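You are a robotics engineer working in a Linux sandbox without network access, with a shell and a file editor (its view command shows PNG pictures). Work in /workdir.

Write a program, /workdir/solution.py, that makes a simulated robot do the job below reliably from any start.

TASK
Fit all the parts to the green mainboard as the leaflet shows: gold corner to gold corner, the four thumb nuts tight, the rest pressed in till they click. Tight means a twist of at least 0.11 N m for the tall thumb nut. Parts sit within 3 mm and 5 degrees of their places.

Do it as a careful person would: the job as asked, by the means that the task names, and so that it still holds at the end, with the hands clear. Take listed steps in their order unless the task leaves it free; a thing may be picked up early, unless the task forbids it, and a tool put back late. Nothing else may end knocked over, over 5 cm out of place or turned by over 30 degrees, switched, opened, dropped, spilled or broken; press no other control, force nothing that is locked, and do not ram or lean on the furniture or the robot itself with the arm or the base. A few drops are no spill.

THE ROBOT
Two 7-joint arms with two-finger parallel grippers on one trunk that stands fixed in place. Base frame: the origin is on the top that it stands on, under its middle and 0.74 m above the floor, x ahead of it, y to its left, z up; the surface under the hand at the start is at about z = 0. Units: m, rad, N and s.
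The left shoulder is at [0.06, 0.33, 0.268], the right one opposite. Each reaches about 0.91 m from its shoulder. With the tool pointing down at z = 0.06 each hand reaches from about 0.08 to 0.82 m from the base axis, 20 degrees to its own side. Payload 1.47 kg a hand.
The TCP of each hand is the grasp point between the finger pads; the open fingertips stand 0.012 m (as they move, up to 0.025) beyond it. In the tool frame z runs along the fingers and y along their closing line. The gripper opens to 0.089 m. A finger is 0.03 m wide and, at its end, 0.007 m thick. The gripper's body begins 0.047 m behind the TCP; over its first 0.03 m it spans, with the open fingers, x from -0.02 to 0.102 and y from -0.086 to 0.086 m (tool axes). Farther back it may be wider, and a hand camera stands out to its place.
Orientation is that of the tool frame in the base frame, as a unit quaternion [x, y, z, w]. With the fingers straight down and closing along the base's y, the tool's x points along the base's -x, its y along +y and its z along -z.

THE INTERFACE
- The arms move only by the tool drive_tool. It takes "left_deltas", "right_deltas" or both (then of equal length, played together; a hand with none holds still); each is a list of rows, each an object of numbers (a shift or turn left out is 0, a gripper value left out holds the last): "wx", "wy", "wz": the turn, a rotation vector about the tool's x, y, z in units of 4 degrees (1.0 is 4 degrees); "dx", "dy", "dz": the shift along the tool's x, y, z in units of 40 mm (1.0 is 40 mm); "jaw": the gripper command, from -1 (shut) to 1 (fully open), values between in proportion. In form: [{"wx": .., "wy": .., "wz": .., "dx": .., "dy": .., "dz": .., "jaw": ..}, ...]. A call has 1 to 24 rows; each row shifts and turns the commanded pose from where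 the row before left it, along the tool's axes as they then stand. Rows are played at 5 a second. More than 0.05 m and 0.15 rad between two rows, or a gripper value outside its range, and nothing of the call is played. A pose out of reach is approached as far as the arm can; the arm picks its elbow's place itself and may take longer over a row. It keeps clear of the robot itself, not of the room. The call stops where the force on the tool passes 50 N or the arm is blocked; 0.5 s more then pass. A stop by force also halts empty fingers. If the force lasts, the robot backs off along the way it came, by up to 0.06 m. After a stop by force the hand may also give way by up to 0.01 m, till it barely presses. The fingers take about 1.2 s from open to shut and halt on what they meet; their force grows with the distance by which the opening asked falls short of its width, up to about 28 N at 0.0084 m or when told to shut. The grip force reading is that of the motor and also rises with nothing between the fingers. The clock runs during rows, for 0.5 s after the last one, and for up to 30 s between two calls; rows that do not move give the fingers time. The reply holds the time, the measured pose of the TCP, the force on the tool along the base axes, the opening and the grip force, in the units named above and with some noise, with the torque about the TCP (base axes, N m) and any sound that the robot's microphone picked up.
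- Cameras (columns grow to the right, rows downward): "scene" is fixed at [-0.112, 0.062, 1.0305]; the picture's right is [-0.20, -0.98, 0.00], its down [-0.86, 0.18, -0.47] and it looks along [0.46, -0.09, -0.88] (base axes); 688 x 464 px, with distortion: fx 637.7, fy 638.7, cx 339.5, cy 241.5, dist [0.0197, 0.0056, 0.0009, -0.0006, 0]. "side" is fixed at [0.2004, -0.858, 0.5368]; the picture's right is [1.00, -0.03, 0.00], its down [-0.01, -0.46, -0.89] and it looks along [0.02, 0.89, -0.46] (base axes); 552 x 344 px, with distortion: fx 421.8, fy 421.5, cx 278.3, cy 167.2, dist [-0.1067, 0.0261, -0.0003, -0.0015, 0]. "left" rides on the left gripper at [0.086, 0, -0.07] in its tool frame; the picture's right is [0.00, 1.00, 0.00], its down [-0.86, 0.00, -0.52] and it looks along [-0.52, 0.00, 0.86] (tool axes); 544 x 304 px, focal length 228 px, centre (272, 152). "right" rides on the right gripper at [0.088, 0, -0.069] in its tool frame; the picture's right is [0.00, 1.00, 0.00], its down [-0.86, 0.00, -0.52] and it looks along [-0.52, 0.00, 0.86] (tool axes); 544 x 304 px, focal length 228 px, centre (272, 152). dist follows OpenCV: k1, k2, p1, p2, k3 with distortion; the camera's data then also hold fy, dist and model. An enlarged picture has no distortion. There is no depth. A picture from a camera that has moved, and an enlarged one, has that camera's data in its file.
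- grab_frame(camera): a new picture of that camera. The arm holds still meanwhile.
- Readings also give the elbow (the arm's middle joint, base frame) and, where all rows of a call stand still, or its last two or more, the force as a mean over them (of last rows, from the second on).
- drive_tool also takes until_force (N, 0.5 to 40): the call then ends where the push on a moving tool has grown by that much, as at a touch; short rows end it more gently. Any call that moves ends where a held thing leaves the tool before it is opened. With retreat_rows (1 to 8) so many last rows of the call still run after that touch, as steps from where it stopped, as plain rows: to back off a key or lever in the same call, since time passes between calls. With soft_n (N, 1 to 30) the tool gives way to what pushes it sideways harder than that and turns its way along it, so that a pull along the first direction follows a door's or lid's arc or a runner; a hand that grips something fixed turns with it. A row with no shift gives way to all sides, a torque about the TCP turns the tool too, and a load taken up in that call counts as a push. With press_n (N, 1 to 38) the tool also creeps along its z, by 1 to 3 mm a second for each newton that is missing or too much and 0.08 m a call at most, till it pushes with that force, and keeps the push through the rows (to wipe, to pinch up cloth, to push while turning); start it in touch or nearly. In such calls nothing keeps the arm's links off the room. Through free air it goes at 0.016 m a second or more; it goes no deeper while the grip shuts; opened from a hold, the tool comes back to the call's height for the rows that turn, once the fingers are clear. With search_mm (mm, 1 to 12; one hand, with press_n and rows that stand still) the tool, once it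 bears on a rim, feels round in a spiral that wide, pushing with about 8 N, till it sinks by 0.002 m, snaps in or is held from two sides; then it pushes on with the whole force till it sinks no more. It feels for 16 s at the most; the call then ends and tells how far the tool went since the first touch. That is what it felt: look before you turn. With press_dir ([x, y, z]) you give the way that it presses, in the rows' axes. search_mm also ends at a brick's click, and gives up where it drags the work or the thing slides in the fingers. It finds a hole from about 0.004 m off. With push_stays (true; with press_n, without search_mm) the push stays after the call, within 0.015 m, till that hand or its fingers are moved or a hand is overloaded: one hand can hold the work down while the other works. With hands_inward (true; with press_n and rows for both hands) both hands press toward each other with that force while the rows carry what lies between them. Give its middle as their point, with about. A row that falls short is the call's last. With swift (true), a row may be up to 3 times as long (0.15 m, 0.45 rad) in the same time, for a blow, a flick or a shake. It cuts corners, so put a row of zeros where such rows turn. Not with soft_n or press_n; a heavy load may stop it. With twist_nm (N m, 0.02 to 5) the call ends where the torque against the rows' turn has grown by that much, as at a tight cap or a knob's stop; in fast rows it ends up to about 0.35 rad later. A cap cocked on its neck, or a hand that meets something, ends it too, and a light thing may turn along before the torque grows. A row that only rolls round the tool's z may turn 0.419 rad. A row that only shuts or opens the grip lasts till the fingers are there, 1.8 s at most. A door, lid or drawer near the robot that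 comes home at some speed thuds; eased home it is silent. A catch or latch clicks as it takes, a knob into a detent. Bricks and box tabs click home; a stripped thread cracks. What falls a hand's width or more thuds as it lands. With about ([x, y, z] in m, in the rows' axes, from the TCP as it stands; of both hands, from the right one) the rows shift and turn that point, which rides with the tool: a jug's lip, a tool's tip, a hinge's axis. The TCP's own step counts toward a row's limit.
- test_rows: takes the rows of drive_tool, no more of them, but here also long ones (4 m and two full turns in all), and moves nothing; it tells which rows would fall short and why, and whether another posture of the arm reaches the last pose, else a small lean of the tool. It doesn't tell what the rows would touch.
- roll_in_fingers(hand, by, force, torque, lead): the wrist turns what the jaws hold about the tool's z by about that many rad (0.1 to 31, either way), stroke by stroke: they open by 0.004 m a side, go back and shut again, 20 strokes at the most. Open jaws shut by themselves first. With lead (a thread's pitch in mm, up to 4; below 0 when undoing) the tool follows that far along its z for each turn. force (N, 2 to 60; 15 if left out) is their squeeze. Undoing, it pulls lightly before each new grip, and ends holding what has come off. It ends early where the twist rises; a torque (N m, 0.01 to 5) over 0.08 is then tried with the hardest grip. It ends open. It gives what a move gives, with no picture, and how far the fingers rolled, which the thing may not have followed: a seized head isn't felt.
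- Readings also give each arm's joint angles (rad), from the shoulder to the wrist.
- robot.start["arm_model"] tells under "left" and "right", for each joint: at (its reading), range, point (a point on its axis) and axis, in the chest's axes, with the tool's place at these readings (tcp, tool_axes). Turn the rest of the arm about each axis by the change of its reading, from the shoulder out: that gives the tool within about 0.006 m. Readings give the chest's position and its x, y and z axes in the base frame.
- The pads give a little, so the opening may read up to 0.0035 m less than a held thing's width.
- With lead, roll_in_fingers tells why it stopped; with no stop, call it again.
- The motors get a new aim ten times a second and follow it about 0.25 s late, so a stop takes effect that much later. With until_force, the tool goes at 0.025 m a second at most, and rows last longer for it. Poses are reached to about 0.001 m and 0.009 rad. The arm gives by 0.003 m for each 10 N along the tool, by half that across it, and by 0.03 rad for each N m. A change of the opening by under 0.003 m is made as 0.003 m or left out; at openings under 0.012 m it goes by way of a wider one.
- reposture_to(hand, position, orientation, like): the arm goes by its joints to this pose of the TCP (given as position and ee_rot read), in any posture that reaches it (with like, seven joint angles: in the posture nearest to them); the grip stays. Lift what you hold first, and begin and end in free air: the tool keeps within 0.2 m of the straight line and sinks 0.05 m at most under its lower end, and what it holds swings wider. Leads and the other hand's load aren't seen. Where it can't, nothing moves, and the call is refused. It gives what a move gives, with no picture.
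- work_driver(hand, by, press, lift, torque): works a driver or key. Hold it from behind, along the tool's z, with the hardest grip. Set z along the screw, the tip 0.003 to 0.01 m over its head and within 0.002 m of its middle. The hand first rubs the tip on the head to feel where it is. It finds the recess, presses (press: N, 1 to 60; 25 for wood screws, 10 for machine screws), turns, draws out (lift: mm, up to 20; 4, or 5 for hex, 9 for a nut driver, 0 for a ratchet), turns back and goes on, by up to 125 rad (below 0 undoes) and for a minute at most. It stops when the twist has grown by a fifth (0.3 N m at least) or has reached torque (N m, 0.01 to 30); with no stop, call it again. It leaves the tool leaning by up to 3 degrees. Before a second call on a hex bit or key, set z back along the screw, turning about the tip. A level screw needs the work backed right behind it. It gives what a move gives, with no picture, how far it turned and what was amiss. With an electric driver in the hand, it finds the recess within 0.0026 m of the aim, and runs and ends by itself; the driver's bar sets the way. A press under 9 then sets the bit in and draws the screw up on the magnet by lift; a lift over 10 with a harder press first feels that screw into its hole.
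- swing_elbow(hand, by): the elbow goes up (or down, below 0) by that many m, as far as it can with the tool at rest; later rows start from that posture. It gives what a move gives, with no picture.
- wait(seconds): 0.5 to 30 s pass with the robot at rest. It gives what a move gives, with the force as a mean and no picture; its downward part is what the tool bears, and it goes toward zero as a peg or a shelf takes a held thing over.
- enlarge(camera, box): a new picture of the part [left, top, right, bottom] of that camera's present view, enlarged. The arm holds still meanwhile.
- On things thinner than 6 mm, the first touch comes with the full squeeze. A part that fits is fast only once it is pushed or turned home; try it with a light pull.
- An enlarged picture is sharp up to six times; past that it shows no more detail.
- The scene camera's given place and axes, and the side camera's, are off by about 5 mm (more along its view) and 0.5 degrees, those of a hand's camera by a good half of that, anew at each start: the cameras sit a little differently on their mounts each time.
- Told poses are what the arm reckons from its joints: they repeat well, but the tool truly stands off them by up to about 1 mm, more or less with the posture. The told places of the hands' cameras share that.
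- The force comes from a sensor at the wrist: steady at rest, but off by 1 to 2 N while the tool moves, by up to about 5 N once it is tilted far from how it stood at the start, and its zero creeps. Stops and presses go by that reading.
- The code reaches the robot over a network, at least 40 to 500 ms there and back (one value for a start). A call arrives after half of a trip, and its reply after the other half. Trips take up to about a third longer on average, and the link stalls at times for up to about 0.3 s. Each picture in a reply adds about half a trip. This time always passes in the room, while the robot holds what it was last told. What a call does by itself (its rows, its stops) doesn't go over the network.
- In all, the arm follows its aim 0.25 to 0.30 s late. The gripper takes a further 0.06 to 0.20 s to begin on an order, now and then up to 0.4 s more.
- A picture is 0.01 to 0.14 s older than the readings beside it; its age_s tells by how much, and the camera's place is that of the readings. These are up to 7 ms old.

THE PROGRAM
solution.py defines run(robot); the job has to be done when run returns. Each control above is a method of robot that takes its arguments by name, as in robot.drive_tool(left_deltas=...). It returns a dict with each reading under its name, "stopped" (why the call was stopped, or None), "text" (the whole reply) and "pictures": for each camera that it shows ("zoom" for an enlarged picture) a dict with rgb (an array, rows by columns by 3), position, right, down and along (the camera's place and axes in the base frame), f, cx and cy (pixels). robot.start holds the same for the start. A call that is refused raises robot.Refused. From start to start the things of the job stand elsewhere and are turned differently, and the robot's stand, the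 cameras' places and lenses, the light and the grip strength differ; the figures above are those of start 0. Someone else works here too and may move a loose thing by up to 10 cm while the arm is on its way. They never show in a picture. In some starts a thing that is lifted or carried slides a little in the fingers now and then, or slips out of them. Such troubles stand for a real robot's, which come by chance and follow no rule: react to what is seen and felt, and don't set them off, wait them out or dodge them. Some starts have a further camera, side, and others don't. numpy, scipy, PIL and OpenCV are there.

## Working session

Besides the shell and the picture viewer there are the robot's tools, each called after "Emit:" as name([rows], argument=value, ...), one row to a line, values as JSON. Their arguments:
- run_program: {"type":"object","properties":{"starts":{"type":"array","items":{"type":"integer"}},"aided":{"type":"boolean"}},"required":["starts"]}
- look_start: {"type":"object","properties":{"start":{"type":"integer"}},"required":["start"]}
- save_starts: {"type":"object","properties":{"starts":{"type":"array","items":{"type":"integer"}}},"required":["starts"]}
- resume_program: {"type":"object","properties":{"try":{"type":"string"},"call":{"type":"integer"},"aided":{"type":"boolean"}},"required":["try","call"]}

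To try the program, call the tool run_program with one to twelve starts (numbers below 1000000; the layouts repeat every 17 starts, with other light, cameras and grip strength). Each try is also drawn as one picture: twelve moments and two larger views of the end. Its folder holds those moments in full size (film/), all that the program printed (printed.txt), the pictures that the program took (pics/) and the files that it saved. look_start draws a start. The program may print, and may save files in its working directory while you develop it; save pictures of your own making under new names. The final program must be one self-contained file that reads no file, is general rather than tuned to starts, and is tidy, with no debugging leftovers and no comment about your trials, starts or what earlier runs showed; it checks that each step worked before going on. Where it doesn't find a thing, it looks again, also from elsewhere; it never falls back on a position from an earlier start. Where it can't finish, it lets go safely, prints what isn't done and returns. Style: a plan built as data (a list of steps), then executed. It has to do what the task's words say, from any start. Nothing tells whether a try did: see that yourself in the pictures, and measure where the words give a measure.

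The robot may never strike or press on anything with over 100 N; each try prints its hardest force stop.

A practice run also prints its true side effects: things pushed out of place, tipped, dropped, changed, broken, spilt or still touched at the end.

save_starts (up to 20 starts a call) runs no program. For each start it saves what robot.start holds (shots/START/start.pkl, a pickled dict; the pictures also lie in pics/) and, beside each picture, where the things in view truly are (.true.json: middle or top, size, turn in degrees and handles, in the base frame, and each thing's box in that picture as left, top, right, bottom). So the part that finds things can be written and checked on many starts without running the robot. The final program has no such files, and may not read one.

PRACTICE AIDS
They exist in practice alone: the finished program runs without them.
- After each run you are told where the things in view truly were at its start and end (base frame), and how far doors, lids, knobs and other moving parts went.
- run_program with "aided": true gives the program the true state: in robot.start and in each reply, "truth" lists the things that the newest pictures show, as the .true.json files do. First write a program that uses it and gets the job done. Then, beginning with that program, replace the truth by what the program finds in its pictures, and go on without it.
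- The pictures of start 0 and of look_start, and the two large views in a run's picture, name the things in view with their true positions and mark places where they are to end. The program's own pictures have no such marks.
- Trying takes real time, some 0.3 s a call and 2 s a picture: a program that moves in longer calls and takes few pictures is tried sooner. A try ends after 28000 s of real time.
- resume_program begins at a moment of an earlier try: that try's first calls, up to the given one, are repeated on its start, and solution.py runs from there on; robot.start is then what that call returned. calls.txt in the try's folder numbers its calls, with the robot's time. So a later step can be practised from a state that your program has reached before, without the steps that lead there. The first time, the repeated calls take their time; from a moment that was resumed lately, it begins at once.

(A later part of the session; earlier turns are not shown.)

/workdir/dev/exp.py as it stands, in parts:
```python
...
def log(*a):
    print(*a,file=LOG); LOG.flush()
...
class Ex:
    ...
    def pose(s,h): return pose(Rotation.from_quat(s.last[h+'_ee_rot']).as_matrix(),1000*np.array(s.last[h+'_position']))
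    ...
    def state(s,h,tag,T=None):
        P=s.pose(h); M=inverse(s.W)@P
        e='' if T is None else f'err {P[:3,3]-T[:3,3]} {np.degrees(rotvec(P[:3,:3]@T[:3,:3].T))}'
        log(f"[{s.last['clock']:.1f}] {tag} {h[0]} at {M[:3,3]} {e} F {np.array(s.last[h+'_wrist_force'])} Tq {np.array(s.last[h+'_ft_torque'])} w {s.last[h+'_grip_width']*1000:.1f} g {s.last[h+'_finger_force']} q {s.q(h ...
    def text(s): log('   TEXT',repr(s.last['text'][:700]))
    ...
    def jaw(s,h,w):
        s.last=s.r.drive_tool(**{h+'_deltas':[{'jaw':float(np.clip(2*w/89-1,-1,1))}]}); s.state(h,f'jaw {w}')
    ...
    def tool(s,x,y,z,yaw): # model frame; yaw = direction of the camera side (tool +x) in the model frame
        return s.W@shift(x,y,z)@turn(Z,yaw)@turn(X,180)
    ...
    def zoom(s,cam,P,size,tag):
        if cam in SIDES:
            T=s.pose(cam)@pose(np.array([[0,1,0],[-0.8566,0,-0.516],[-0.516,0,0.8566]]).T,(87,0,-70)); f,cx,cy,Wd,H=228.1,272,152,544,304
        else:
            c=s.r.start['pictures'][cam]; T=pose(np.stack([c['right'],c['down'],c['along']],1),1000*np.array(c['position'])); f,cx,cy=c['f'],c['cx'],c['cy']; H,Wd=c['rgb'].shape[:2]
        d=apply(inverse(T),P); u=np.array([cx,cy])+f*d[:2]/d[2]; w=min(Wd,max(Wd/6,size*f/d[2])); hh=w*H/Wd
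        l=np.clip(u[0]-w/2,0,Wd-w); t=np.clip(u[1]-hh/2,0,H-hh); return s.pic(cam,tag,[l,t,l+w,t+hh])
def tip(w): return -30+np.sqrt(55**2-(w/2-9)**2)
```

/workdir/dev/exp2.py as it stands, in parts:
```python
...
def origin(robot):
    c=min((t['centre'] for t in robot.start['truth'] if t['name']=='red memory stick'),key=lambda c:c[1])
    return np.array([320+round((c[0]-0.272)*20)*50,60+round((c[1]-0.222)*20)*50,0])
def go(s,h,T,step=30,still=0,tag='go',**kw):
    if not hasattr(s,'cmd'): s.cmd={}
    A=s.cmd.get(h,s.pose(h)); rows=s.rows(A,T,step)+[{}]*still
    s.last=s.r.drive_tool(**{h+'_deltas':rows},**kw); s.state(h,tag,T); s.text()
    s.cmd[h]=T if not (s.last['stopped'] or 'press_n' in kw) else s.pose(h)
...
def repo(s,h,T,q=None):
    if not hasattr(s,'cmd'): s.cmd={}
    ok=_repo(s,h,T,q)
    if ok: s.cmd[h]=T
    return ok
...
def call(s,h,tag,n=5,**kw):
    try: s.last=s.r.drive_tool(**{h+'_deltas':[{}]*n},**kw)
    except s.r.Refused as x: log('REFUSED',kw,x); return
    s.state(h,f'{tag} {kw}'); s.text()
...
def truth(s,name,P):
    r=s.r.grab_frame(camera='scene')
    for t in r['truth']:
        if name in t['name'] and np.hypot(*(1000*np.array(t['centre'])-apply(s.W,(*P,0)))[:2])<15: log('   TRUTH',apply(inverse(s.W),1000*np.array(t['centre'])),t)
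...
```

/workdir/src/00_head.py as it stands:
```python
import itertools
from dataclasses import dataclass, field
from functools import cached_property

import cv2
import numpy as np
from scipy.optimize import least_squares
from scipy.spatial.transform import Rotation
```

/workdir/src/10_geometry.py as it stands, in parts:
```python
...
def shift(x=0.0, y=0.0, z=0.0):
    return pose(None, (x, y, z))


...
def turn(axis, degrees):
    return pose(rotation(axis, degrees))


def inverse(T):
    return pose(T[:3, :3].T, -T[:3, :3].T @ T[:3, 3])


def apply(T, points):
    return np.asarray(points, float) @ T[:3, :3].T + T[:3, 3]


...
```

```bash
cd /workdir; cat > lg.sh <<'E'
#!/bin/bash
sed 's/ q \[[^]]*\] stop/ stop/; s/stop=None//; s/stopped in row \([0-9]*\) ([a-z]* hand): the force on the tool changed by as much as was asked; the commanded pose now lies on the row.s line, as far along as the tool got/TOUCH/g; s/  */ /g; s/\[ /[/g; s/ \]/]/g' "$1"
E
chmod +x lg.sh; for s in 14 1; do ./lg.sh runs/009_start$s/log.txt | grep -v -E "repo|\] go|jaw|TEXT TOUCH" | sed 's/err \[[^]]*\] \[[^]]*\]//' | cut -c1-330; done
```

```text
(np.float64(320.0), np.float64(60.0))
===== stick soft (0, 0)
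 TEXT left joints allow a turn about the tool's z of: [4.363, -2.967]
 TEXT left joints allow a turn about the tool's z of: [4.538, -3.491]
 TEXT left joints allow a turn about the tool's z of: [4.014, -2.967]
 seated tcp z 73.70383898777123
[23.9] touch l at [-32.6 -37.9 75.1]  F [0.1 -0.6 0.4] Tq [-0.03 0. -0.04] w 6.8 g 26.6 stop=TOUCH
 TEXT left joints allow a turn about the tool's z of: [4.014, -2.967] | TOUCH
[26.2] press {'press_n': 6, 'soft_n': 1.5} l at [-32.3 -37.9 75.] F [0.1 0.8 4.5] Tq [0.02 0.01 0.] w 6.8 g 26.8 
 TEXT left joints allow a turn about the tool's z of: [4.014, -2.967]
[28.5] press {'press_n': 12, 'soft_n': 1.5} l at [-32.3 -37.9 74.9] F [-0.6 0.5 10.4] Tq [0. 0.01 -0.02] w 6.8 g 26.3 
 TEXT left joints allow a turn about the tool's z of: [4.014, -2.967]
[30.7] press {'press_n': 18, 'soft_n': 1.5} l at [-32.4 -38.3 73.8] F [-0.7 0.6 16.1] Tq [0.01 0.02 -0.02] w 6.8 g 26.2 
 TEXT left joints allow a turn about the tool's z of: [4.014, -2.269] | heard: snap
[33.0] press {'press_n': 24, 'soft_n': 1.5} l at [-32.4 -38.3 73.8] F [0.3 2.5 24.3] Tq [0.09 0.08 -0.04] w 6.8 g 27.2 
 TEXT left joints allow a turn about the tool's z of: [4.014, -2.269]
 TEXT left joints allow a turn about the tool's z of: [4.014, -2.967]
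 TEXT left joints allow a turn about the tool's z of: [4.712, -2.967]
 commanded was deeper by [-4.39 -4.07 11.58]
 seated top tcp z 85.25863986500215
[42.9] toptouch l at [-32.7 -37.9 85.4]  F [-0.3 0.6 0.9] Tq [-0.02 0. 0.01] w 0.0 g 21.8 stop=TOUCH
 TEXT left joints allow a turn about the tool's z of: [4.014, -2.967] | TOUCH
[45.1] toppress {'press_n': 10} l at [-32.5 -37.7 85.3] F [-3.1 0.8 7.7] Tq [-0.05 0.08 0.01] w 0.0 g 21.3 
 TEXT left joints allow a turn about the tool's z of: [4.014, -2.967]
[47.2] toppress {'press_n': 20} l at [-32.4 -37.6 85.2] F [-7.1 5.1 20.1] Tq [0.05 0.17 0.] w 0.0 g 21.3 
 TEXT left joints allow a turn about the tool's z of: [4.014, -2.967]
[49.3] toppress {'press_n': 32} l at [-32.2 -37.5 85.2] F [-11.2 9. 31.1] Tq [0.15 0.18 -0.04] w 0.0 g 21.0 
 TEXT left joints allow a turn about the tool's z of: [4.014, -2.967]
 TEXT left joints allow a turn about the tool's z of: [4.712, -2.967]
===== stick soft (0, 0)
 TEXT left joints allow a turn about the tool's z of: [4.189, -2.967]
 TEXT left joints allow a turn about the tool's z of: [4.363, -3.665]
 TEXT left joints allow a turn about the tool's z of: [4.538, -3.142]
 seated tcp z 73.70383898777123
[69.3] touch l at [-56.6 -37.8 77.6]  F [-0.2 -0.2 0.6] Tq [0.01 -0.01 0.] w 6.8 g 27.5 stop=TOUCH
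 TEXT left joints allow a turn about the tool's z of: [4.538, -3.142] | TOUCH
[71.5] press {'press_n': 6, 'soft_n': 1.5} l at [-56.4 -38.3 74.9] F [-2.4 0.9 6.2] Tq [0.01 0.04 0.03] w 6.8 g 26.7 
 TEXT left joints allow a turn about the tool's z of: [4.538, -2.443]
[73.8] press {'press_n': 12, 'soft_n': 1.5} l at [-56.4 -38.5 74.8] F [-0.9 -0.1 10.9] Tq [-0.05 0.02 0.] w 6.8 g 26.9 
 TEXT left joints allow a turn about the tool's z of: [4.538, -2.443]
[76.1] press {'press_n': 18, 'soft_n': 1.5} l at [-56.1 -38.9 73.9] F [-0.9 0.2 17.1] Tq [-0.02 0.21 0.03] w 6.8 g 26.5 
 TEXT left joints allow a turn about the tool's z of: [4.014, -2.443] | heard: snap
[78.3] press {'press_n': 24, 'soft_n': 1.5} l at [-56.1 -38.9 73.8] F [0.9 0.9 22.4] Tq [0.04 0.11 -0.01] w 6.8 g 27.0 
 TEXT left joints allow a turn about the tool's z of: [4.014, -2.443]
 TEXT left joints allow a turn about the tool's z of: [4.014, -2.443]
 TEXT left joints allow a turn about the tool's z of: [4.538, -3.142]
 commanded was deeper by [-3.94 -2.48 11.48]
 seated top tcp z 85.25863986500215
[88.3] toptouch l at [-56.4 -38.1 85.4]  F [-0.2 0.5 1.] Tq [-0.04 0. 0.] w 0.0 g 21.9 stop=TOUCH
 TEXT left joints allow a turn about the tool's z of: [4.538, -3.142] | TOUCH
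[90.3] toppress {'press_n': 10} l at [-56.4 -38. 85.3] F [-2.9 0.6 7.7] Tq [-0.07 0.12 -0.02] w 0.0 g 21.2 
 TEXT left joints allow a turn about the tool's z of: [4.538, -3.142]
[92.4] toppress {'press_n': 20} l at [-56.3 -38. 85.3] F [-6.9 4.1 18.3] Tq [0.02 0.22 -0.01] w 0.0 g 20.9 
 TEXT left joints allow a turn about the tool's z of: [4.538, -3.142]
[94.5] toppress {'press_n': 32} l at [-56.1 -37.9 85.2] F [-11.1 8.5 32.] Tq [0.16 0.34 0.] w 0.0 g 20.7 
 TEXT left joints allow a turn about the tool's z of: [4.538, -2.443]
 TEXT left joints allow a turn about the tool's z of: [4.712, -3.142]
===== boot soft (0, 0)
 TEXT right joints allow a turn about the tool's z of: [4.014, -2.094]
 TEXT right joints allow a turn about the tool's z of: [4.014, -1.92]
 TEXT right joints allow a turn about the tool's z of: [4.189, -2.967]
 seated tcp z 78.81559996935178
[118.6] touch r at [-99.5 56.5 86.]  F [0.1 -1.2 -0.3] Tq [0.05 0.04 0.] w 8.8 g 26.4 stop=TOUCH
 TEXT right joints allow a turn about the tool's z of: [4.189, -2.967] | TOUCH
[120.8] press {'press_n': 6, 'soft_n': 1.5} r at [-99.3 56.5 84.4] F [-0.1 -2.5 4.6] Tq [0. 0.05 0.] w 8.8 g 26.7 
 TEXT right joints allow a turn about the tool's z of: [4.189, -2.967]
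[123.1] press {'press_n': 12, 'soft_n': 1.5} r at [-98.8 56.3 82.] F [0.4 -1.1 9.3] Tq [0.1 0.03 0.] w 8.8 g 27.2 
 TEXT right joints allow a turn about the tool's z of: [4.189, -2.967]
[125.3] press {'press_n': 18, 'soft_n': 1.5} r at [-98.9 56.3 77.8] F [-0.7 -3.2 16.9] Tq [-0.04 0.08 0.01] w 8.8 g 27.2 
 TEXT right joints allow a turn about the tool's z of: [4.189, -2.967] | heard: snap
[127.6] press {'press_n': 24, 'soft_n': 1.5} r at [-98.7 56.4 77.7] F [-0.1 -0.4 22.1] Tq [-0.04 0.05 0.01] w 8.8 g 27.1 
 TEXT right joints allow a turn about the tool's z of: [4.189, -2.967]
 TEXT right joints allow a turn about the tool's z of: [4.189, -2.967]
 TEXT right joints allow a turn about the tool's z of: [4.189, -2.967]
 commanded was deeper by [-5.9 -3.76 18.2]
 seated top tcp z 92.25863986500215
[137.7] toptouch r at [-100.7 56.6 92.4]  F [0.2 0.1 0.3] Tq [0.01 -0.01 0.] w 0.0 g 21.3 stop=TOUCH
 TEXT right joints allow a turn about the tool's z of: [4.189, -2.967] | TOUCH
[139.8] toppress {'press_n': 10} r at [-100.4 57.1 92.4] F [-0.7 -3.4 9.8] Tq [-0.09 0.05 -0.01] w 0.0 g 21.4 
 TEXT right joints allow a turn about the tool's z of: [4.189, -2.967]
[141.8] toppress {'press_n': 20} r at [-100.7 58.7 92.1] F [-1.9 -7.2 19.4] Tq [-0.29 0.12 0.] w 0.0 g 21.4 
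 TEXT right joints allow a turn about the tool's z of: [4.189, -2.967]
[143.9] toppress {'press_n': 32} r at [-101.1 61.5 92.3] F [-2.8 -12. 31.8] Tq [-0.52 0.21 0.04] w 0.0 g 20.8 
 TEXT right joints allow a turn about the tool's z of: [4.189, -2.967]
 TEXT right joints allow a turn about the tool's z of: [4.189, -2.967]
===== key soft (0, 0)
 TEXT right joints allow a turn about the tool's z of: [4.189, -1.745]
 TEXT right joints allow a turn about the tool's z of: [4.363, -1.92]
 TEXT right joints allow a turn about the tool's z of: [4.363, -2.443]
 seated tcp z 85.81559996935178
[166.1] touch r at [5.4 94.2 94.1]  F [0.2 -0.6 -0.8] Tq [0.06 -0.08 0.01] w 8.8 g 26.4 stop=TOUCH
 TEXT right joints allow a turn about the tool's z of: [4.363, -2.967] | TOUCH
[168.4] press {'press_n': 6, 'soft_n': 1.5} r at [5.4 94.5 91.3] F [-0.4 -1.4 3.9] Tq [-0.02 0. 0.] w 8.8 g 26.2 
 TEXT right joints allow a turn about the tool's z of: [4.363, -2.967]
[170.7] press {'press_n': 12, 'soft_n': 1.5} r at [5.1 94.7 85.7] F [-0.7 -1.7 9.8] Tq [-0.02 0.02 -0.01] w 8.8 g 26.9 
 TEXT right joints allow a turn about the tool's z of: [4.363, -2.967] | heard: snap
[172.9] press {'press_n': 18, 'soft_n': 1.5} r at [5.3 94.8 85.5] F [-0.4 -1.4 16.3] Tq [-0.06 0.02 0.] w 8.8 g 26.5 
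 TEXT right joints allow a turn about the tool's z of: [4.363, -2.967]
[175.2] press {'press_n': 24, 'soft_n': 1.5} r at [5.5 94.8 85.4] F [-0.9 -1.5 23.] Tq [0.04 0.05 0.] w 8.8 g 27.2 
 TEXT right joints allow a turn about the tool's z of: [4.363, -2.967]
 TEXT right joints allow a turn about the tool's z of: [4.363, -2.967]
 TEXT right joints allow a turn about the tool's z of: [4.363, -2.443]
 commanded was deeper by [-5.7 -4.14 16.96]
 seated top tcp z 99.25863986500215
[185.1] toptouch r at [4.9 94.3 99.1]  F [0.5 -0.5 0.] Tq [0.06 0.05 0.] w 0.0 g 21.3 stop=TOUCH
 TEXT right joints allow a turn about the tool's z of: [4.363, -2.443] | TOUCH
[187.1] toppress {'press_n': 10} r at [4.3 96. 99.6] F [-1.5 -3.9 10.1] Tq [-0.14 0.13 0.] w 0.0 g 21.6 
 TEXT right joints allow a turn about the tool's z of: [4.363, -2.967]
[189.2] toppress {'press_n': 20} r at [4.1 97.6 99.2] F [-1.3 -5.7 18.7] Tq [-0.26 0.16 0.] w 0.0 g 21.9 
 TEXT right joints allow a turn about the tool's z of: [4.363, -2.967]
[191.3] toppress {'press_n': 32} r at [3.4 101. 99.3] F [-1.6 -9.9 32.5] Tq [-0.47 0.21 0.03] w 0.0 g 22.2 
 TEXT right joints allow a turn about the tool's z of: [4.363, -2.967]
 TEXT right joints allow a turn about the tool's z of: [4.363, -2.443]
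(np.float64(320.0), np.float64(110.0))
===== stick search (0, 0)
 TEXT left joints allow a turn about the tool's z of: [4.014, -2.269]
 TEXT left joints allow a turn about the tool's z of: [4.189, -3.316] | stopped in row 5 (left hand): the held thing left the tool; the commanded pose is now the measured one
 TEXT left joints allow a turn about the tool's z of: [4.538, -3.142]
 seated tcp z 73.70383898777123
[22.9] touch l at [-33.4 -37.8 70.]  F [0.1 0. 0.] Tq [-0.01 0. 0.01] w 0.0 g 22.6 
 TEXT left joints allow a turn about the tool's z of: [4.538, -3.142]
[41.1] press {'press_n': 22, 'search_mm': 3} l at [-35.7 -36.2 59.1] F [-3.7 1.7 7.9] Tq [0. 0.08 0.] w 0.0 g 23.2 
 TEXT left joints allow a turn about the tool's z of: [4.538, -3.142] | the left tool went since the first touch: [0.0019, 0.0024, 0.0]
 TEXT left joints allow a turn about the tool's z of: [4.538, -3.142]
 TEXT left joints allow a turn about the tool's z of: [4.538, -3.142]
 commanded was deeper by [0.5 0.13 0.5]
 seated top tcp z 85.25863986500215
[50.3] toptouch l at [-33. -38.3 82.8]  F [-0.1 0.2 0.] Tq [-0.03 -0.01 -0.01] w 0.0 g 23.4 
 TEXT left joints allow a turn about the tool's z of: [4.538, -3.142]
[52.2] toppress {'press_n': 10} l at [-33. -38. 61.7] F [0. 0.1 0.1] Tq [0. -0.01 0.] w 0.0 g 22.7 
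 TEXT left joints allow a turn about the tool's z of: [4.538, -3.142]
[54.1] toppress {'press_n': 20} l at [-32.9 -37.8 59.] F [-5.9 5.2 17.8] Tq [0.04 0.1 0.] w 0.0 g 22.0 
 TEXT left joints allow a turn about the tool's z of: [4.538, -3.142]
[56.1] toppress {'press_n': 32} l at [-32.8 -37.7 58.9] F [-10.8 9.1 31.4] Tq [0.15 0.13 -0.02] w 0.0 g 22.2 
 TEXT left joints allow a turn about the tool's z of: [4.538, -3.142]
 TEXT left joints allow a turn about the tool's z of: [4.538, -3.142]
===== stick search (2.5, 0)
 TEXT left joints allow a turn about the tool's z of: [4.014, -2.443]
 TEXT left joints allow a turn about the tool's z of: [4.189, -3.665]
 TEXT left joints allow a turn about the tool's z of: [4.538, -3.142]
 seated tcp z 73.70383898777123
[75.5] touch l at [-55.1 -37.8 78.4]  F [0. 0.3 -0.4] Tq [-0.04 -0.02 -0.01] w 6.9 g 27.8 stop=TOUCH
 TEXT left joints allow a turn about the tool's z of: [4.538, -3.142] | TOUCH
[79.8] press {'press_n': 22, 'search_mm': 3} l at [-55.8 -38.5 73.9] F [0.5 0.5 0.7] Tq [-0.07 0.02 0.] w 6.9 g 27.8 stop=stopped in row 6 (left hand): it sank and bears again, or is held from two sides; the commanded pose is now the measured one
 TEXT left joints allow a turn about the tool's z of: [4.538, -3.142] | the left tool went since the first touch: [-0.001, 0.0012, -0.0042] | heard: snap | stopped in row 6 (left hand): it sank and bears again, or is held from two sides; the commanded pose is now the measured one
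 TEXT left joints allow a turn about the tool's z of: [4.538, -3.142]
 TEXT left joints allow a turn about the tool's z of: [4.538, -3.316]
 commanded was deeper by [-0.24 -0.35 -0.2]
 seated top tcp z 85.25863986500215
[88.7] toptouch l at [-57. -37.6 85.5]  F [0. 0.3 0.7] Tq [-0.03 0.01 -0.01] w 0.0 g 22.6 stop=TOUCH
 TEXT left joints allow a turn about the tool's z of: [4.538, -3.142] | TOUCH
[90.7] toppress {'press_n': 10} l at [-56.9 -37.5 85.4] F [-3.2 3. 8.7] Tq [-0.02 0.11 0.] w 0.0 g 22.4 
 TEXT left joints allow a turn about the tool's z of: [4.538, -3.142]
[92.6] toppress {'press_n': 20} l at [-56.8 -37.4 85.3] F [-7.8 6.1 19.8] Tq [0.06 0.18 -0.01] w 0.0 g 21.6 
 TEXT left joints allow a turn about the tool's z of: [4.538, -3.142]
[94.6] toppress {'press_n': 32} l at [-56.7 -37.3 85.2] F [-12. 9.5 30.8] Tq [0.09 0.25 -0.01] w 0.0 g 21.8 
 TEXT left joints allow a turn about the tool's z of: [4.538, -3.142]
 TEXT left joints allow a turn about the tool's z of: [4.538, -3.316]
===== boot search (2, 2)
 TEXT right joints allow a turn about the tool's z of: [4.014, -2.269]
 TEXT right joints allow a turn about the tool's z of: [3.84, -2.094]
 TEXT right joints allow a turn about the tool's z of: [4.014, -2.967]
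 seated tcp z 78.81559996935178
[118.1] touch r at [-98.5 58.1 85.6]  F [-0.3 0.2 0.3] Tq [-0.01 -0.06 0.] w 8.7 g 28.3 stop=TOUCH
 TEXT right joints allow a turn about the tool's z of: [4.014, -2.967] | TOUCH
[124.5] press {'press_n': 22, 'search_mm': 3} r at [-96.1 61.8 78.2] F [0.2 -0.2 1.] Tq [-0.05 0. -0.01] w 8.7 g 27.9 stop=stopped in row 6 (right hand): it sank and bears again, or is held from two sides; the commanded pose is now the measured one
 TEXT right joints allow a turn about the tool's z of: [4.014, -2.967] | the right tool went since the first touch: [0.0036, -0.0026, -0.0072] | stopped in row 6 (right hand): it sank and bears again, or is held from two sides; the commanded pose is now the measured one
 TEXT right joints allow a turn about the tool's z of: [4.014, -2.967]
 TEXT right joints allow a turn about the tool's z of: [4.014, -2.793]
 commanded was deeper by [0.65 0.35 0.2]
 seated top tcp z 92.25863986500215
[133.2] toptouch r at [-100.2 56. 90.1]  F [-0.1 0.2 0.3] Tq [-0.05 -0.01 0.] w 0.0 g 22.3 
 TEXT right joints allow a turn about the tool's z of: [4.014, -2.967]
[135.2] toppress {'press_n': 10} r at [-99.8 56.3 69.1] F [0.2 0.1 0.3] Tq [-0.01 0.04 -0.01] w 0.0 g 22.3 
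 TEXT right joints allow a turn about the tool's z of: [4.014, -2.967]
[137.1] toppress {'press_n': 20} r at [-101. 56.6 59.9] F [-5.9 -9.1 21.] Tq [-0.32 0.12 0.01] w 0.0 g 21.3 
 TEXT right joints allow a turn about the tool's z of: [4.014, -2.967]
[139.1] toppress {'press_n': 32} r at [-101.1 56.6 59.9] F [-9.7 -15.7 32.6] Tq [-0.46 0.21 0.] w 0.0 g 22.2 
 TEXT right joints allow a turn about the tool's z of: [4.014, -2.967]
 TEXT right joints allow a turn about the tool's z of: [4.014, -2.967]
===== key search (0, 0)
 TEXT right joints allow a turn about the tool's z of: [4.014, -1.92]
 TEXT right joints allow a turn about the tool's z of: [4.189, -1.92]
 TEXT right joints allow a turn about the tool's z of: [4.363, -2.967]
 seated tcp z 85.81559996935178
[160.9] touch r at [5.5 94. 92.6]  F [-0.2 -0.1 -0.3] Tq [-0.05 0. 0.] w 8.7 g 27.8 stop=TOUCH
 TEXT right joints allow a turn about the tool's z of: [4.363, -2.967] | TOUCH
[164.8] press {'press_n': 22, 'search_mm': 3} r at [5.2 94.3 85.6] F [-0.9 -0.4 1.] Tq [-0.06 -0.03 0.] w 8.7 g 27.4 stop=stopped in row 6 (right hand): it sank and bears again, or is held from two sides; the commanded pose is now the measured one
 TEXT right joints allow a turn about the tool's z of: [4.363, -2.967] | the right tool went since the first touch: [0.0004, 0.0001, -0.0054] | heard: snap | stopped in row 6 (right hand): it sank and bears again, or is held from two sides; the commanded pose is now the measured one
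 TEXT right joints allow a turn about the tool's z of: [4.363, -2.967]
 TEXT right joints allow a turn about the tool's z of: [4.363, -2.967]
 commanded was deeper by [-0.15 -0.35 -0.4]
 seated top tcp z 99.25863986500215
[174.2] toptouch r at [4.6 94.5 99.4]  F [-0.7 -0.4 0.7] Tq [-0.01 -0.06 0.01] w 0.0 g 22.7 stop=TOUCH
 TEXT right joints allow a turn about the tool's z of: [4.363, -2.967] | TOUCH
[176.1] toppress {'press_n': 10} r at [4. 95.6 99.3] F [-1.9 -3.5 11.1] Tq [-0.17 0.03 0.02] w 0.0 g 22.0 
 TEXT right joints allow a turn about the tool's z of: [4.363, -2.967]
[178.1] toppress {'press_n': 20} r at [3.7 97.2 99.4] F [-2.6 -6.9 20.5] Tq [-0.32 0.13 0.02] w 0.0 g 21.8 
 TEXT right joints allow a turn about the tool's z of: [4.363, -2.967]
[180.0] toppress {'press_n': 32} r at [3.4 99.9 99.3] F [-3. -9.7 32.2] Tq [-0.56 0.17 0.05] w 0.0 g 22.8 
 TEXT right joints allow a turn about the tool's z of: [4.363, -2.967]
 TEXT right joints allow a turn about the tool's z of: [4.363, -2.967]
```

```bash
cd /workdir; cat > lg.sh <<'E'
#!/bin/bash
sed 's/ q \[[^]]*\] stop/ stop/; s/stop=None//; s/stopped in row \([0-9]*\) ([a-z]* hand): the force on the tool changed by as much as was asked; the commanded pose now lies on the row.s line, as far along as the tool got/TOUCH/g; s/  */ /g; s/\[ /[/g; s/ \]/]/g; s/[a-z]* joints allow a turn about the tool.s z of: \[[^]]*\]//' "$1" | grep -v -E "^ TEXT *(\| TOUCH)?$"
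E
for s in 16 3 10; do ./lg.sh runs/009_start$s/log.txt | grep -v -E "repo|\] go|jaw|seated|deeper" | sed 's/err \[[^]]*\] \[[^]]*\]//; s/Tq.*//' | cut -c1-150 | awk '/toppress/{if(s!="")print s; s=$0; if(!t)next} {if(s!="" && $0 ~ /TEXT/)print s; s=""; print}' | grep -v "toppress {'press_n': 32" | head -44; done
```

```text
(np.float64(320.0), np.float64(10.0))
===== stick plain (0, 0)
[21.8] touch l at [-32.9 -38.1 77.]  F [0.1 -0.5 0.1] 
[23.6] press {'press_n': 6} l at [-32.3 -38.2 74.7] F [-0.8 -0.3 4.4] 
[25.3] press {'press_n': 9} l at [-32.1 -38.2 74.6] F [-2.3 1.2 9.2] 
[27.0] press {'press_n': 12} l at [-32.1 -38.1 74.6] F [-5.2 1.4 12.] 
[28.8] press {'press_n': 15} l at [-31.8 -38.1 74.5] F [-5.9 2.5 14.8] 
[30.5] press {'press_n': 18} l at [-31.8 -38. 74.7] F [-6.9 3.4 17.4] 
[32.3] press {'press_n': 21} l at [-32.3 -38.6 73.6] F [-7.3 4.5 19.9] 
 TEXT  | heard: snap
[34.0] press {'press_n': 24} l at [-32.2 -38.6 73.6] F [-8.3 5.6 22.8] 
[42.8] toptouch l at [-33.4 -37.8 85.3]  F [-0.4 0.1 0.7] 
[44.5] toppress {'press_n': 10} l at [-33.3 -37.8 85.3] F [-2.2 3. 8.] 
[46.2] toppress {'press_n': 20} l at [-33.2 -37.7 85.2] F [-6.3 7.9 20.] 
===== stick plain (0, 0)
[65.2] touch l at [-56.4 -38.3 75.1]  F [0.3 -0.3 0.] 
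[66.9] press {'press_n': 6} l at [-56.3 -37.9 75.] F [-0.9 0. 4.3] 
[68.6] press {'press_n': 9} l at [-56.2 -37.9 75.] F [-2.5 1.1 9.2] 
[70.4] press {'press_n': 12} l at [-56. -37.9 74.9] F [-3.1 2.3 11.6] 
[72.1] press {'press_n': 15} l at [-55.5 -37.6 74.8] F [-4.2 3.7 14.7] 
[73.8] press {'press_n': 18} l at [-56.2 -38.1 73.8] F [-6.3 3.6 15.] 
 TEXT  | heard: snap
[75.6] press {'press_n': 21} l at [-56.2 -38.1 73.8] F [-7.9 4.8 20.] 
[77.3] press {'press_n': 24} l at [-56.1 -38.1 73.8] F [-6.4 6.7 22.3] 
[86.2] toptouch l at [-57.3 -37.9 85.2]  F [-0.1 0.1 0.5] 
[87.9] toppress {'press_n': 10} l at [-57.2 -37.8 85.2] F [-2.3 3. 7.9] 
[89.7] toppress {'press_n': 20} l at [-57.1 -37.8 85.1] F [-5.7 6.9 18.] 
===== boot plain (0, 0)
[113.3] touch r at [-99. 56.2 86.]  F [-0.1 -0.4 0.3] 
[115.0] press {'press_n': 6} r at [-99.4 56.3 84.9] F [-1.4 -4.4 5.8] 
[116.8] press {'press_n': 9} r at [-99.6 56.6 84.4] F [-2.5 -6.1 8.3] 
[118.6] press {'press_n': 12} r at [-99.6 56.7 84.] F [-3.6 -7.4 11.4] 
[120.3] press {'press_n': 15} r at [-99.6 56.7 83.6] F [-4.6 -8.9 14.8] 
[122.1] press {'press_n': 18} r at [-99.7 56.8 78.1] F [-4.3 -8.1 13.8] 
 TEXT  | heard: snap
[123.8] press {'press_n': 21} r at [-99.8 57. 78.] F [-6.4 -11.2 21.3] 
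[125.5] press {'press_n': 24} r at [-99.8 57. 78.] F [-6.3 -12.1 24.1] 
[133.8] toptouch r at [-100. 56.1 93.1]  F [0.2 -0.4 0.7] 
[135.6] toppress {'press_n': 10} r at [-100.2 57.3 93.] F [-1.5 -4.2 10.4] 
[137.3] toppress {'press_n': 20} r at [-100. 59. 93.] F [-1.9 -7.8 20.1] 
===== key plain (0, 0)
[156.1] touch r at [5. 94.2 92.2]  F [0.5 -0.1 -0.6] 
[157.8] press {'press_n': 6} r at [5.2 94.4 90.8] F [-1.6 -2.1 5.4] 
[159.7] press {'press_n': 9} r at [5. 94.8 89.3] F [-2.7 -3.4 8.3] 
(np.float64(270.0), np.float64(60.0))
===== stick light (0, 0)
[23.4] touch l at [-32.4 -38.1 77.9]  F [-0.5 -0.3 0.2] 
[25.3] press {'press_n': 5} l at [-32.4 -38.1 77.9] F [-1.5 0.1 4.4] 
[34.0] toptouch l at [-32.6 -38.5 86.8]  F [-0.4 -0.2 0.9] 
[35.8] toppress {'press_n': 10} l at [-31.6 -37.9 86.6] F [-5.2 0.7 10.4] 
[37.6] toppress {'press_n': 20} l at [-32.4 -37.7 85.2] F [-4.8 5.1 18.3] 
 TEXT  | heard: snap
===== stick light (0, 0)
[58.9] touch l at [-56.3 -37.4 77.8]  F [0. -0.7 0.1] 
[60.7] press {'press_n': 5} l at [-56.3 -38.3 75.9] F [-0.3 -3.4 -0.9] 
[68.7] toptouch l at [-57.1 -38.2 86.8]  F [0.1 -0.3 0.9] 
[70.6] toppress {'press_n': 10} l at [-55.5 -37.5 86.6] F [-3. 0.6 9.5] 
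[72.4] toppress {'press_n': 20} l at [-56.4 -37.8 85.5] F [-5.3 6.7 20.7] 
 TEXT  | heard: snap
===== boot light (0, 0)
[96.2] touch r at [-99.5 55.9 86.3]  F [-0.5 -0.4 0.4] 
[98.0] press {'press_n': 5} r at [-99.5 55.9 84.5] F [-1.8 -2.4 5.4] 
[106.2] toptouch r at [-99.9 56.4 99.2]  F [0. 0. 0.7] 
[108.0] toppress {'press_n': 10} r at [-100.2 57.3 97.5] F [-0.5 -4.4 9.7] 
[109.9] toppress {'press_n': 20} r at [-100.3 58.8 92.] F [-1.8 -9.2 20.1] 
 TEXT  | heard: snap
===== key light (0, 0)
[133.2] touch r at [5.2 94.4 94.8]  F [-0.2 -0.3 -0.2] 
[135.1] press {'press_n': 5} r at [5. 94.5 92.6] F [-1.5 -2. 4.7] 
[143.3] toptouch r at [4.3 94. 105.6]  F [0. -0.2 0.] 
[145.2] toppress {'press_n': 10} r at [3.7 95.3 101.8] F [-0.6 -1.2 7.2] 
[147.0] toppress {'press_n': 20} r at [3.2 96.6 99.] F [-1.8 -6.4 21.] 
 TEXT  | heard: snap
(np.float64(320.0), np.float64(-40.0))
===== stick until (0, 0)
[21.5] touch l at [-32.6 -38.3 74.9]  F [0.1 -0.1 0.6] 
[23.7] push l at [-32.5 -38.8 73.7]  F [1.3 0.1 -2.7] 
 TEXT  | heard: snap | TOUCH
[31.9] toptouch l at [-33. -38.3 85.]  F [0.3 0. 0.2] 
[33.6] toppress {'press_n': 10} l at [-32.9 -38.2 84.9] F [-2.5 4. 9.7] 
[35.3] toppress {'press_n': 20} l at [-32.8 -38.2 84.9] F [-5.2 8. 19.3] 
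===== stick until (0, 0)
[53.3] touch l at [-56.4 -38.4 74.9]  F [0. -0.3 -0.2] 
[55.6] push l at [-56.5 -38.5 73.6]  F [0.4 -0.7 -2.6] 
 TEXT  | heard: snap | TOUCH
[63.2] toptouch l at [-56.7 -37.5 84.8]  F [0.5 0.6 0.3] 
[64.9] toppress {'press_n': 10} l at [-56.7 -37.5 84.8] F [-0.4 3.8 8.8] 
[66.5] toppress {'press_n': 20} l at [-56.6 -37.5 84.7] F [-3.3 7.9 18.6] 
===== boot until (0, 0)
[89.5] touch r at [-99.5 56.4 88.6]  F [-0.6 -0.9 -0.6] 
[92.8] push r at [-99. 56.4 80.5]  F [0. -1.1 1.5] 
 TEXT  | heard: snap | TOUCH
[100.7] toptouch r at [-100.2 56.1 92.4]  F [0.3 -0.1 0.5] 
[102.4] toppress {'press_n': 10} r at [-100.3 57.4 92.3] F [-1.5 -3.9 10.7] 
[104.1] toppress {'press_n': 20} r at [-100.7 59.2 92.2] F [-1.8 -7.3 19.3] 
===== key until (0, 0)
[124.1] touch r at [5.5 93.6 92.8]  F [0.5 -0.3 -0.8] 
[127.3] push r at [4.9 94.8 85.8]  F [-0.3 -0.8 0.9] 
 TEXT  | heard: snap | TOUCH
[135.2] toptouch r at [5. 94.6 99.2]  F [0. -0.2 0.7] 
[136.9] toppress {'press_n': 10} r at [4.8 95.8 99.3] F [-0.5 -2.6 9.4] 
[138.6] toppress {'press_n': 20} r at [4.1 98.5 99.] F [-2.2 -5.2 20.2] 
```

```bash
cd /workdir
cat > dev/e3.py <<'E'
def unload(e,h):
    e.call(h,'unload',6,press_n=1,soft_n=1); e.cmd[h]=e.pose(h)
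def run(robot):
    e=Ex(robot,origin(robot)); h='right'
    e.repo('left',pose(None,(300,420,250))@turn(X,180))
    g=29-14+tip(50)
    e.jaw(h,64); e.repo(h,e.tool(197.5,-55.5,13+g+70,90)); e.go(h,e.tool(197.5,-55.5,13+g,90),step=10,still=2); e.jaw(h,0)
    e.go(h,e.tool(197.5,-55.5,13+g+70,90),step=12); e.repo(h,e.tool(31,-40,39.7+g+60,90)); e.go(h,e.tool(31,-40,39.7+g+18,90),step=10,still=2)
    e.go(h,e.tool(31,-40,39.7+g-8,90),step=2,until_force=3,tag='touch'); log('seated',39.7+g)
    e.call(h,'press',6,press_n=10,soft_n=1.5); unload(e,h); e.jaw(h,64); e.go(h,e.cmd[h]@shift(0,0,-60),still=2); e.truth('copper',(31,-40))
    e.jaw(h,34); e.repo(h,e.tool(265.5,-35,130,90)); e.go(h,e.tool(265.5,-35,65,90),step=10,still=2); e.jaw(h,0); e.go(h,e.tool(265.5,-35,140,90),step=10,still=2)
    e.zoom(h,apply(e.pose(h),(0,0,35)),90,'held')
    N=pose(None,(330,-130,140))@turn(X,45)   # nut frame: axis leans to -y (toward the right hand)
    Bg=pose(np.stack([-Y,-X,-Z],1),(0,0,55))
    Ag=pose(np.stack([-Z,X,-Y],1),(0,17,10))
    log(np.linalg.det(Bg[:3,:3]),np.linalg.det(Ag[:3,:3]))
    e.repo(h,N@Bg); e.jaw('left',26)
    e.repo('left',N@Ag@shift(0,0,-60))
    N=e.pose(h)@inverse(Bg)
    e.zoom('left',apply(N,(0,0,21)),120,'lookA')
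    for d in (40,20,10,0): e.go('left',N@Ag@shift(0,0,-d),step=8,still=2)
    e.zoom('left',apply(N,(0,0,21)),90,'A'); e.zoom('right',apply(N,(0,0,21)),90,'B'); e.zoom('scene',apply(N,(0,0,21)),300,'S'); e.zoom('side',apply(N,(0,0,21)),400,'S')
    e.jaw('left',0); e.text(); e.state(h,'other'); e.jaw(h,34); e.text(); e.state('left','other')
    e.go(h,e.cmd[h]@shift(0,0,-60),step=10,still=2); e.zoom('right',apply(N,(0,0,21)),90,'B2')
    N=e.pose('left')@inverse(Ag)
    e.go(h,N@Bg,step=8,still=2); e.jaw(h,0); e.state('left','other'); e.jaw('left',26); e.go('left',e.cmd['left']@shift(0,0,-60),step=10)
    e.repo('left',pose(None,(300,420,250))@turn(X,180))
    e.zoom(h,apply(e.pose(h),(0,0,35)),90,'held')
    S=(65,-11)
    e.repo(h,e.tool(*S,150,90)); e.go(h,e.tool(*S,114,90),step=10,still=2); e.zoom(h,apply(e.W,(*S,55)),70,'over')
    e.go(h,e.tool(*S,92,90),step=2,until_force=3,tag='touch'); e.zoom(h,apply(e.W,(*S,55)),70,'touch')
    e.call(h,'press',6,press_n=5,soft_n=1.5); unload(e,h); e.truth('nut',S)
    for i in range(5):
        e.last=robot.roll_in_fingers(hand=h,by=float(6.28 if i==0 else 25),torque=0.16,lead=1.0); e.state(h,'roll'); e.text(); e.truth('nut',S)
        if i==0: log({k:v for k,v in e.last.items() if k not in ('text','truth') and not k.startswith(('left_','right_'))})
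        e.zoom(h,apply(e.W,(*S,55)),70,'rolled')
    e.repo(h,e.tool(*S,170,90))
E
cat src/00_head.py src/10_geometry.py src/20_arm.py dev/exp.py dev/exp2.py dev/e3.py > solution.py
```

```text
(no output)
```

Emit:
run_program(starts=[10], aided=true)

```text
start 10: the program ran to its end; ended at 264 s after 66 calls; force stops 0; side effects: none; picture: runs/010_start10/film.png
truly, at the start (base frame, m): copper heat sink middle [0.265, -0.238, 0.027], turned -90.0 degrees; new processor middle [0.24, 0.249, 0.024], turned -90.0 degrees; tall thumb nut middle [0.167, -0.282, 0.009], turned 4.0 degrees; tall thumb nut middle [0.238, -0.321, 0.02], turned 117.0 degrees; tall thumb nut middle [0.285, -0.306, 0.031], turned -90.0 degrees; tall thumb nut middle [0.159, -0.341, 0.009], turned 168.0 degrees; red memory stick middle [0.272, 0.122, 0.028], turned -90.0 degrees; red memory stick middle [0.272, 0.15, 0.028], turned -90.0 degrees; red memory stick middle [0.272, 0.178, 0.028], turned -90.0 degrees; red memory stick middle [0.272, 0.206, 0.028], turned -90.0 degrees; graphics card middle [0.373, 0.19, 0.047], turned -90.0 degrees; network card middle [0.48, 0.187, 0.01], turned -114.0 degrees; narrow heat sink middle [0.451, -0.312, 0.014], turned -110.0 degrees; blue heat sink middle [0.347, -0.235, 0.02], turned -55.0 degrees; boot module middle [0.405, -0.214, 0.031], turned -90.0 degrees; security module middle [0.452, -0.205, 0.012], turned 91.0 degrees
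truly, at the end (base frame, m): copper heat sink middle [0.279, -0.072, 0.051], turned -90.0 degrees; new processor middle [0.24, 0.249, 0.024], turned -90.0 degrees; tall thumb nut middle [0.167, -0.282, 0.009], turned 4.0 degrees; tall thumb nut middle [0.238, -0.321, 0.02], turned 117.0 degrees; tall thumb nut middle [0.309, -0.106, 0.064], turned -124.0 degrees; tall thumb nut middle [0.159, -0.341, 0.009], turned 168.0 degrees; red memory stick middle [0.272, 0.122, 0.028], turned -90.0 degrees; red memory stick middle [0.272, 0.15, 0.028], turned -90.0 degrees; red memory stick middle [0.272, 0.178, 0.028], turned -90.0 degrees; red memory stick middle [0.272, 0.206, 0.028], turned -90.0 degrees; graphics card middle [0.374, 0.19, 0.047], turned -90.0 degrees; network card middle [0.48, 0.187, 0.01], turned -114.0 degrees; narrow heat sink middle [0.452, -0.312, 0.014], turned -110.0 degrees; blue heat sink middle [0.347, -0.235, 0.02], turned -55.0 degrees; boot module middle [0.405, -0.214, 0.031], turned -90.0 degrees; security module middle [0.453, -0.205, 0.012], turned 90.0 degrees
```

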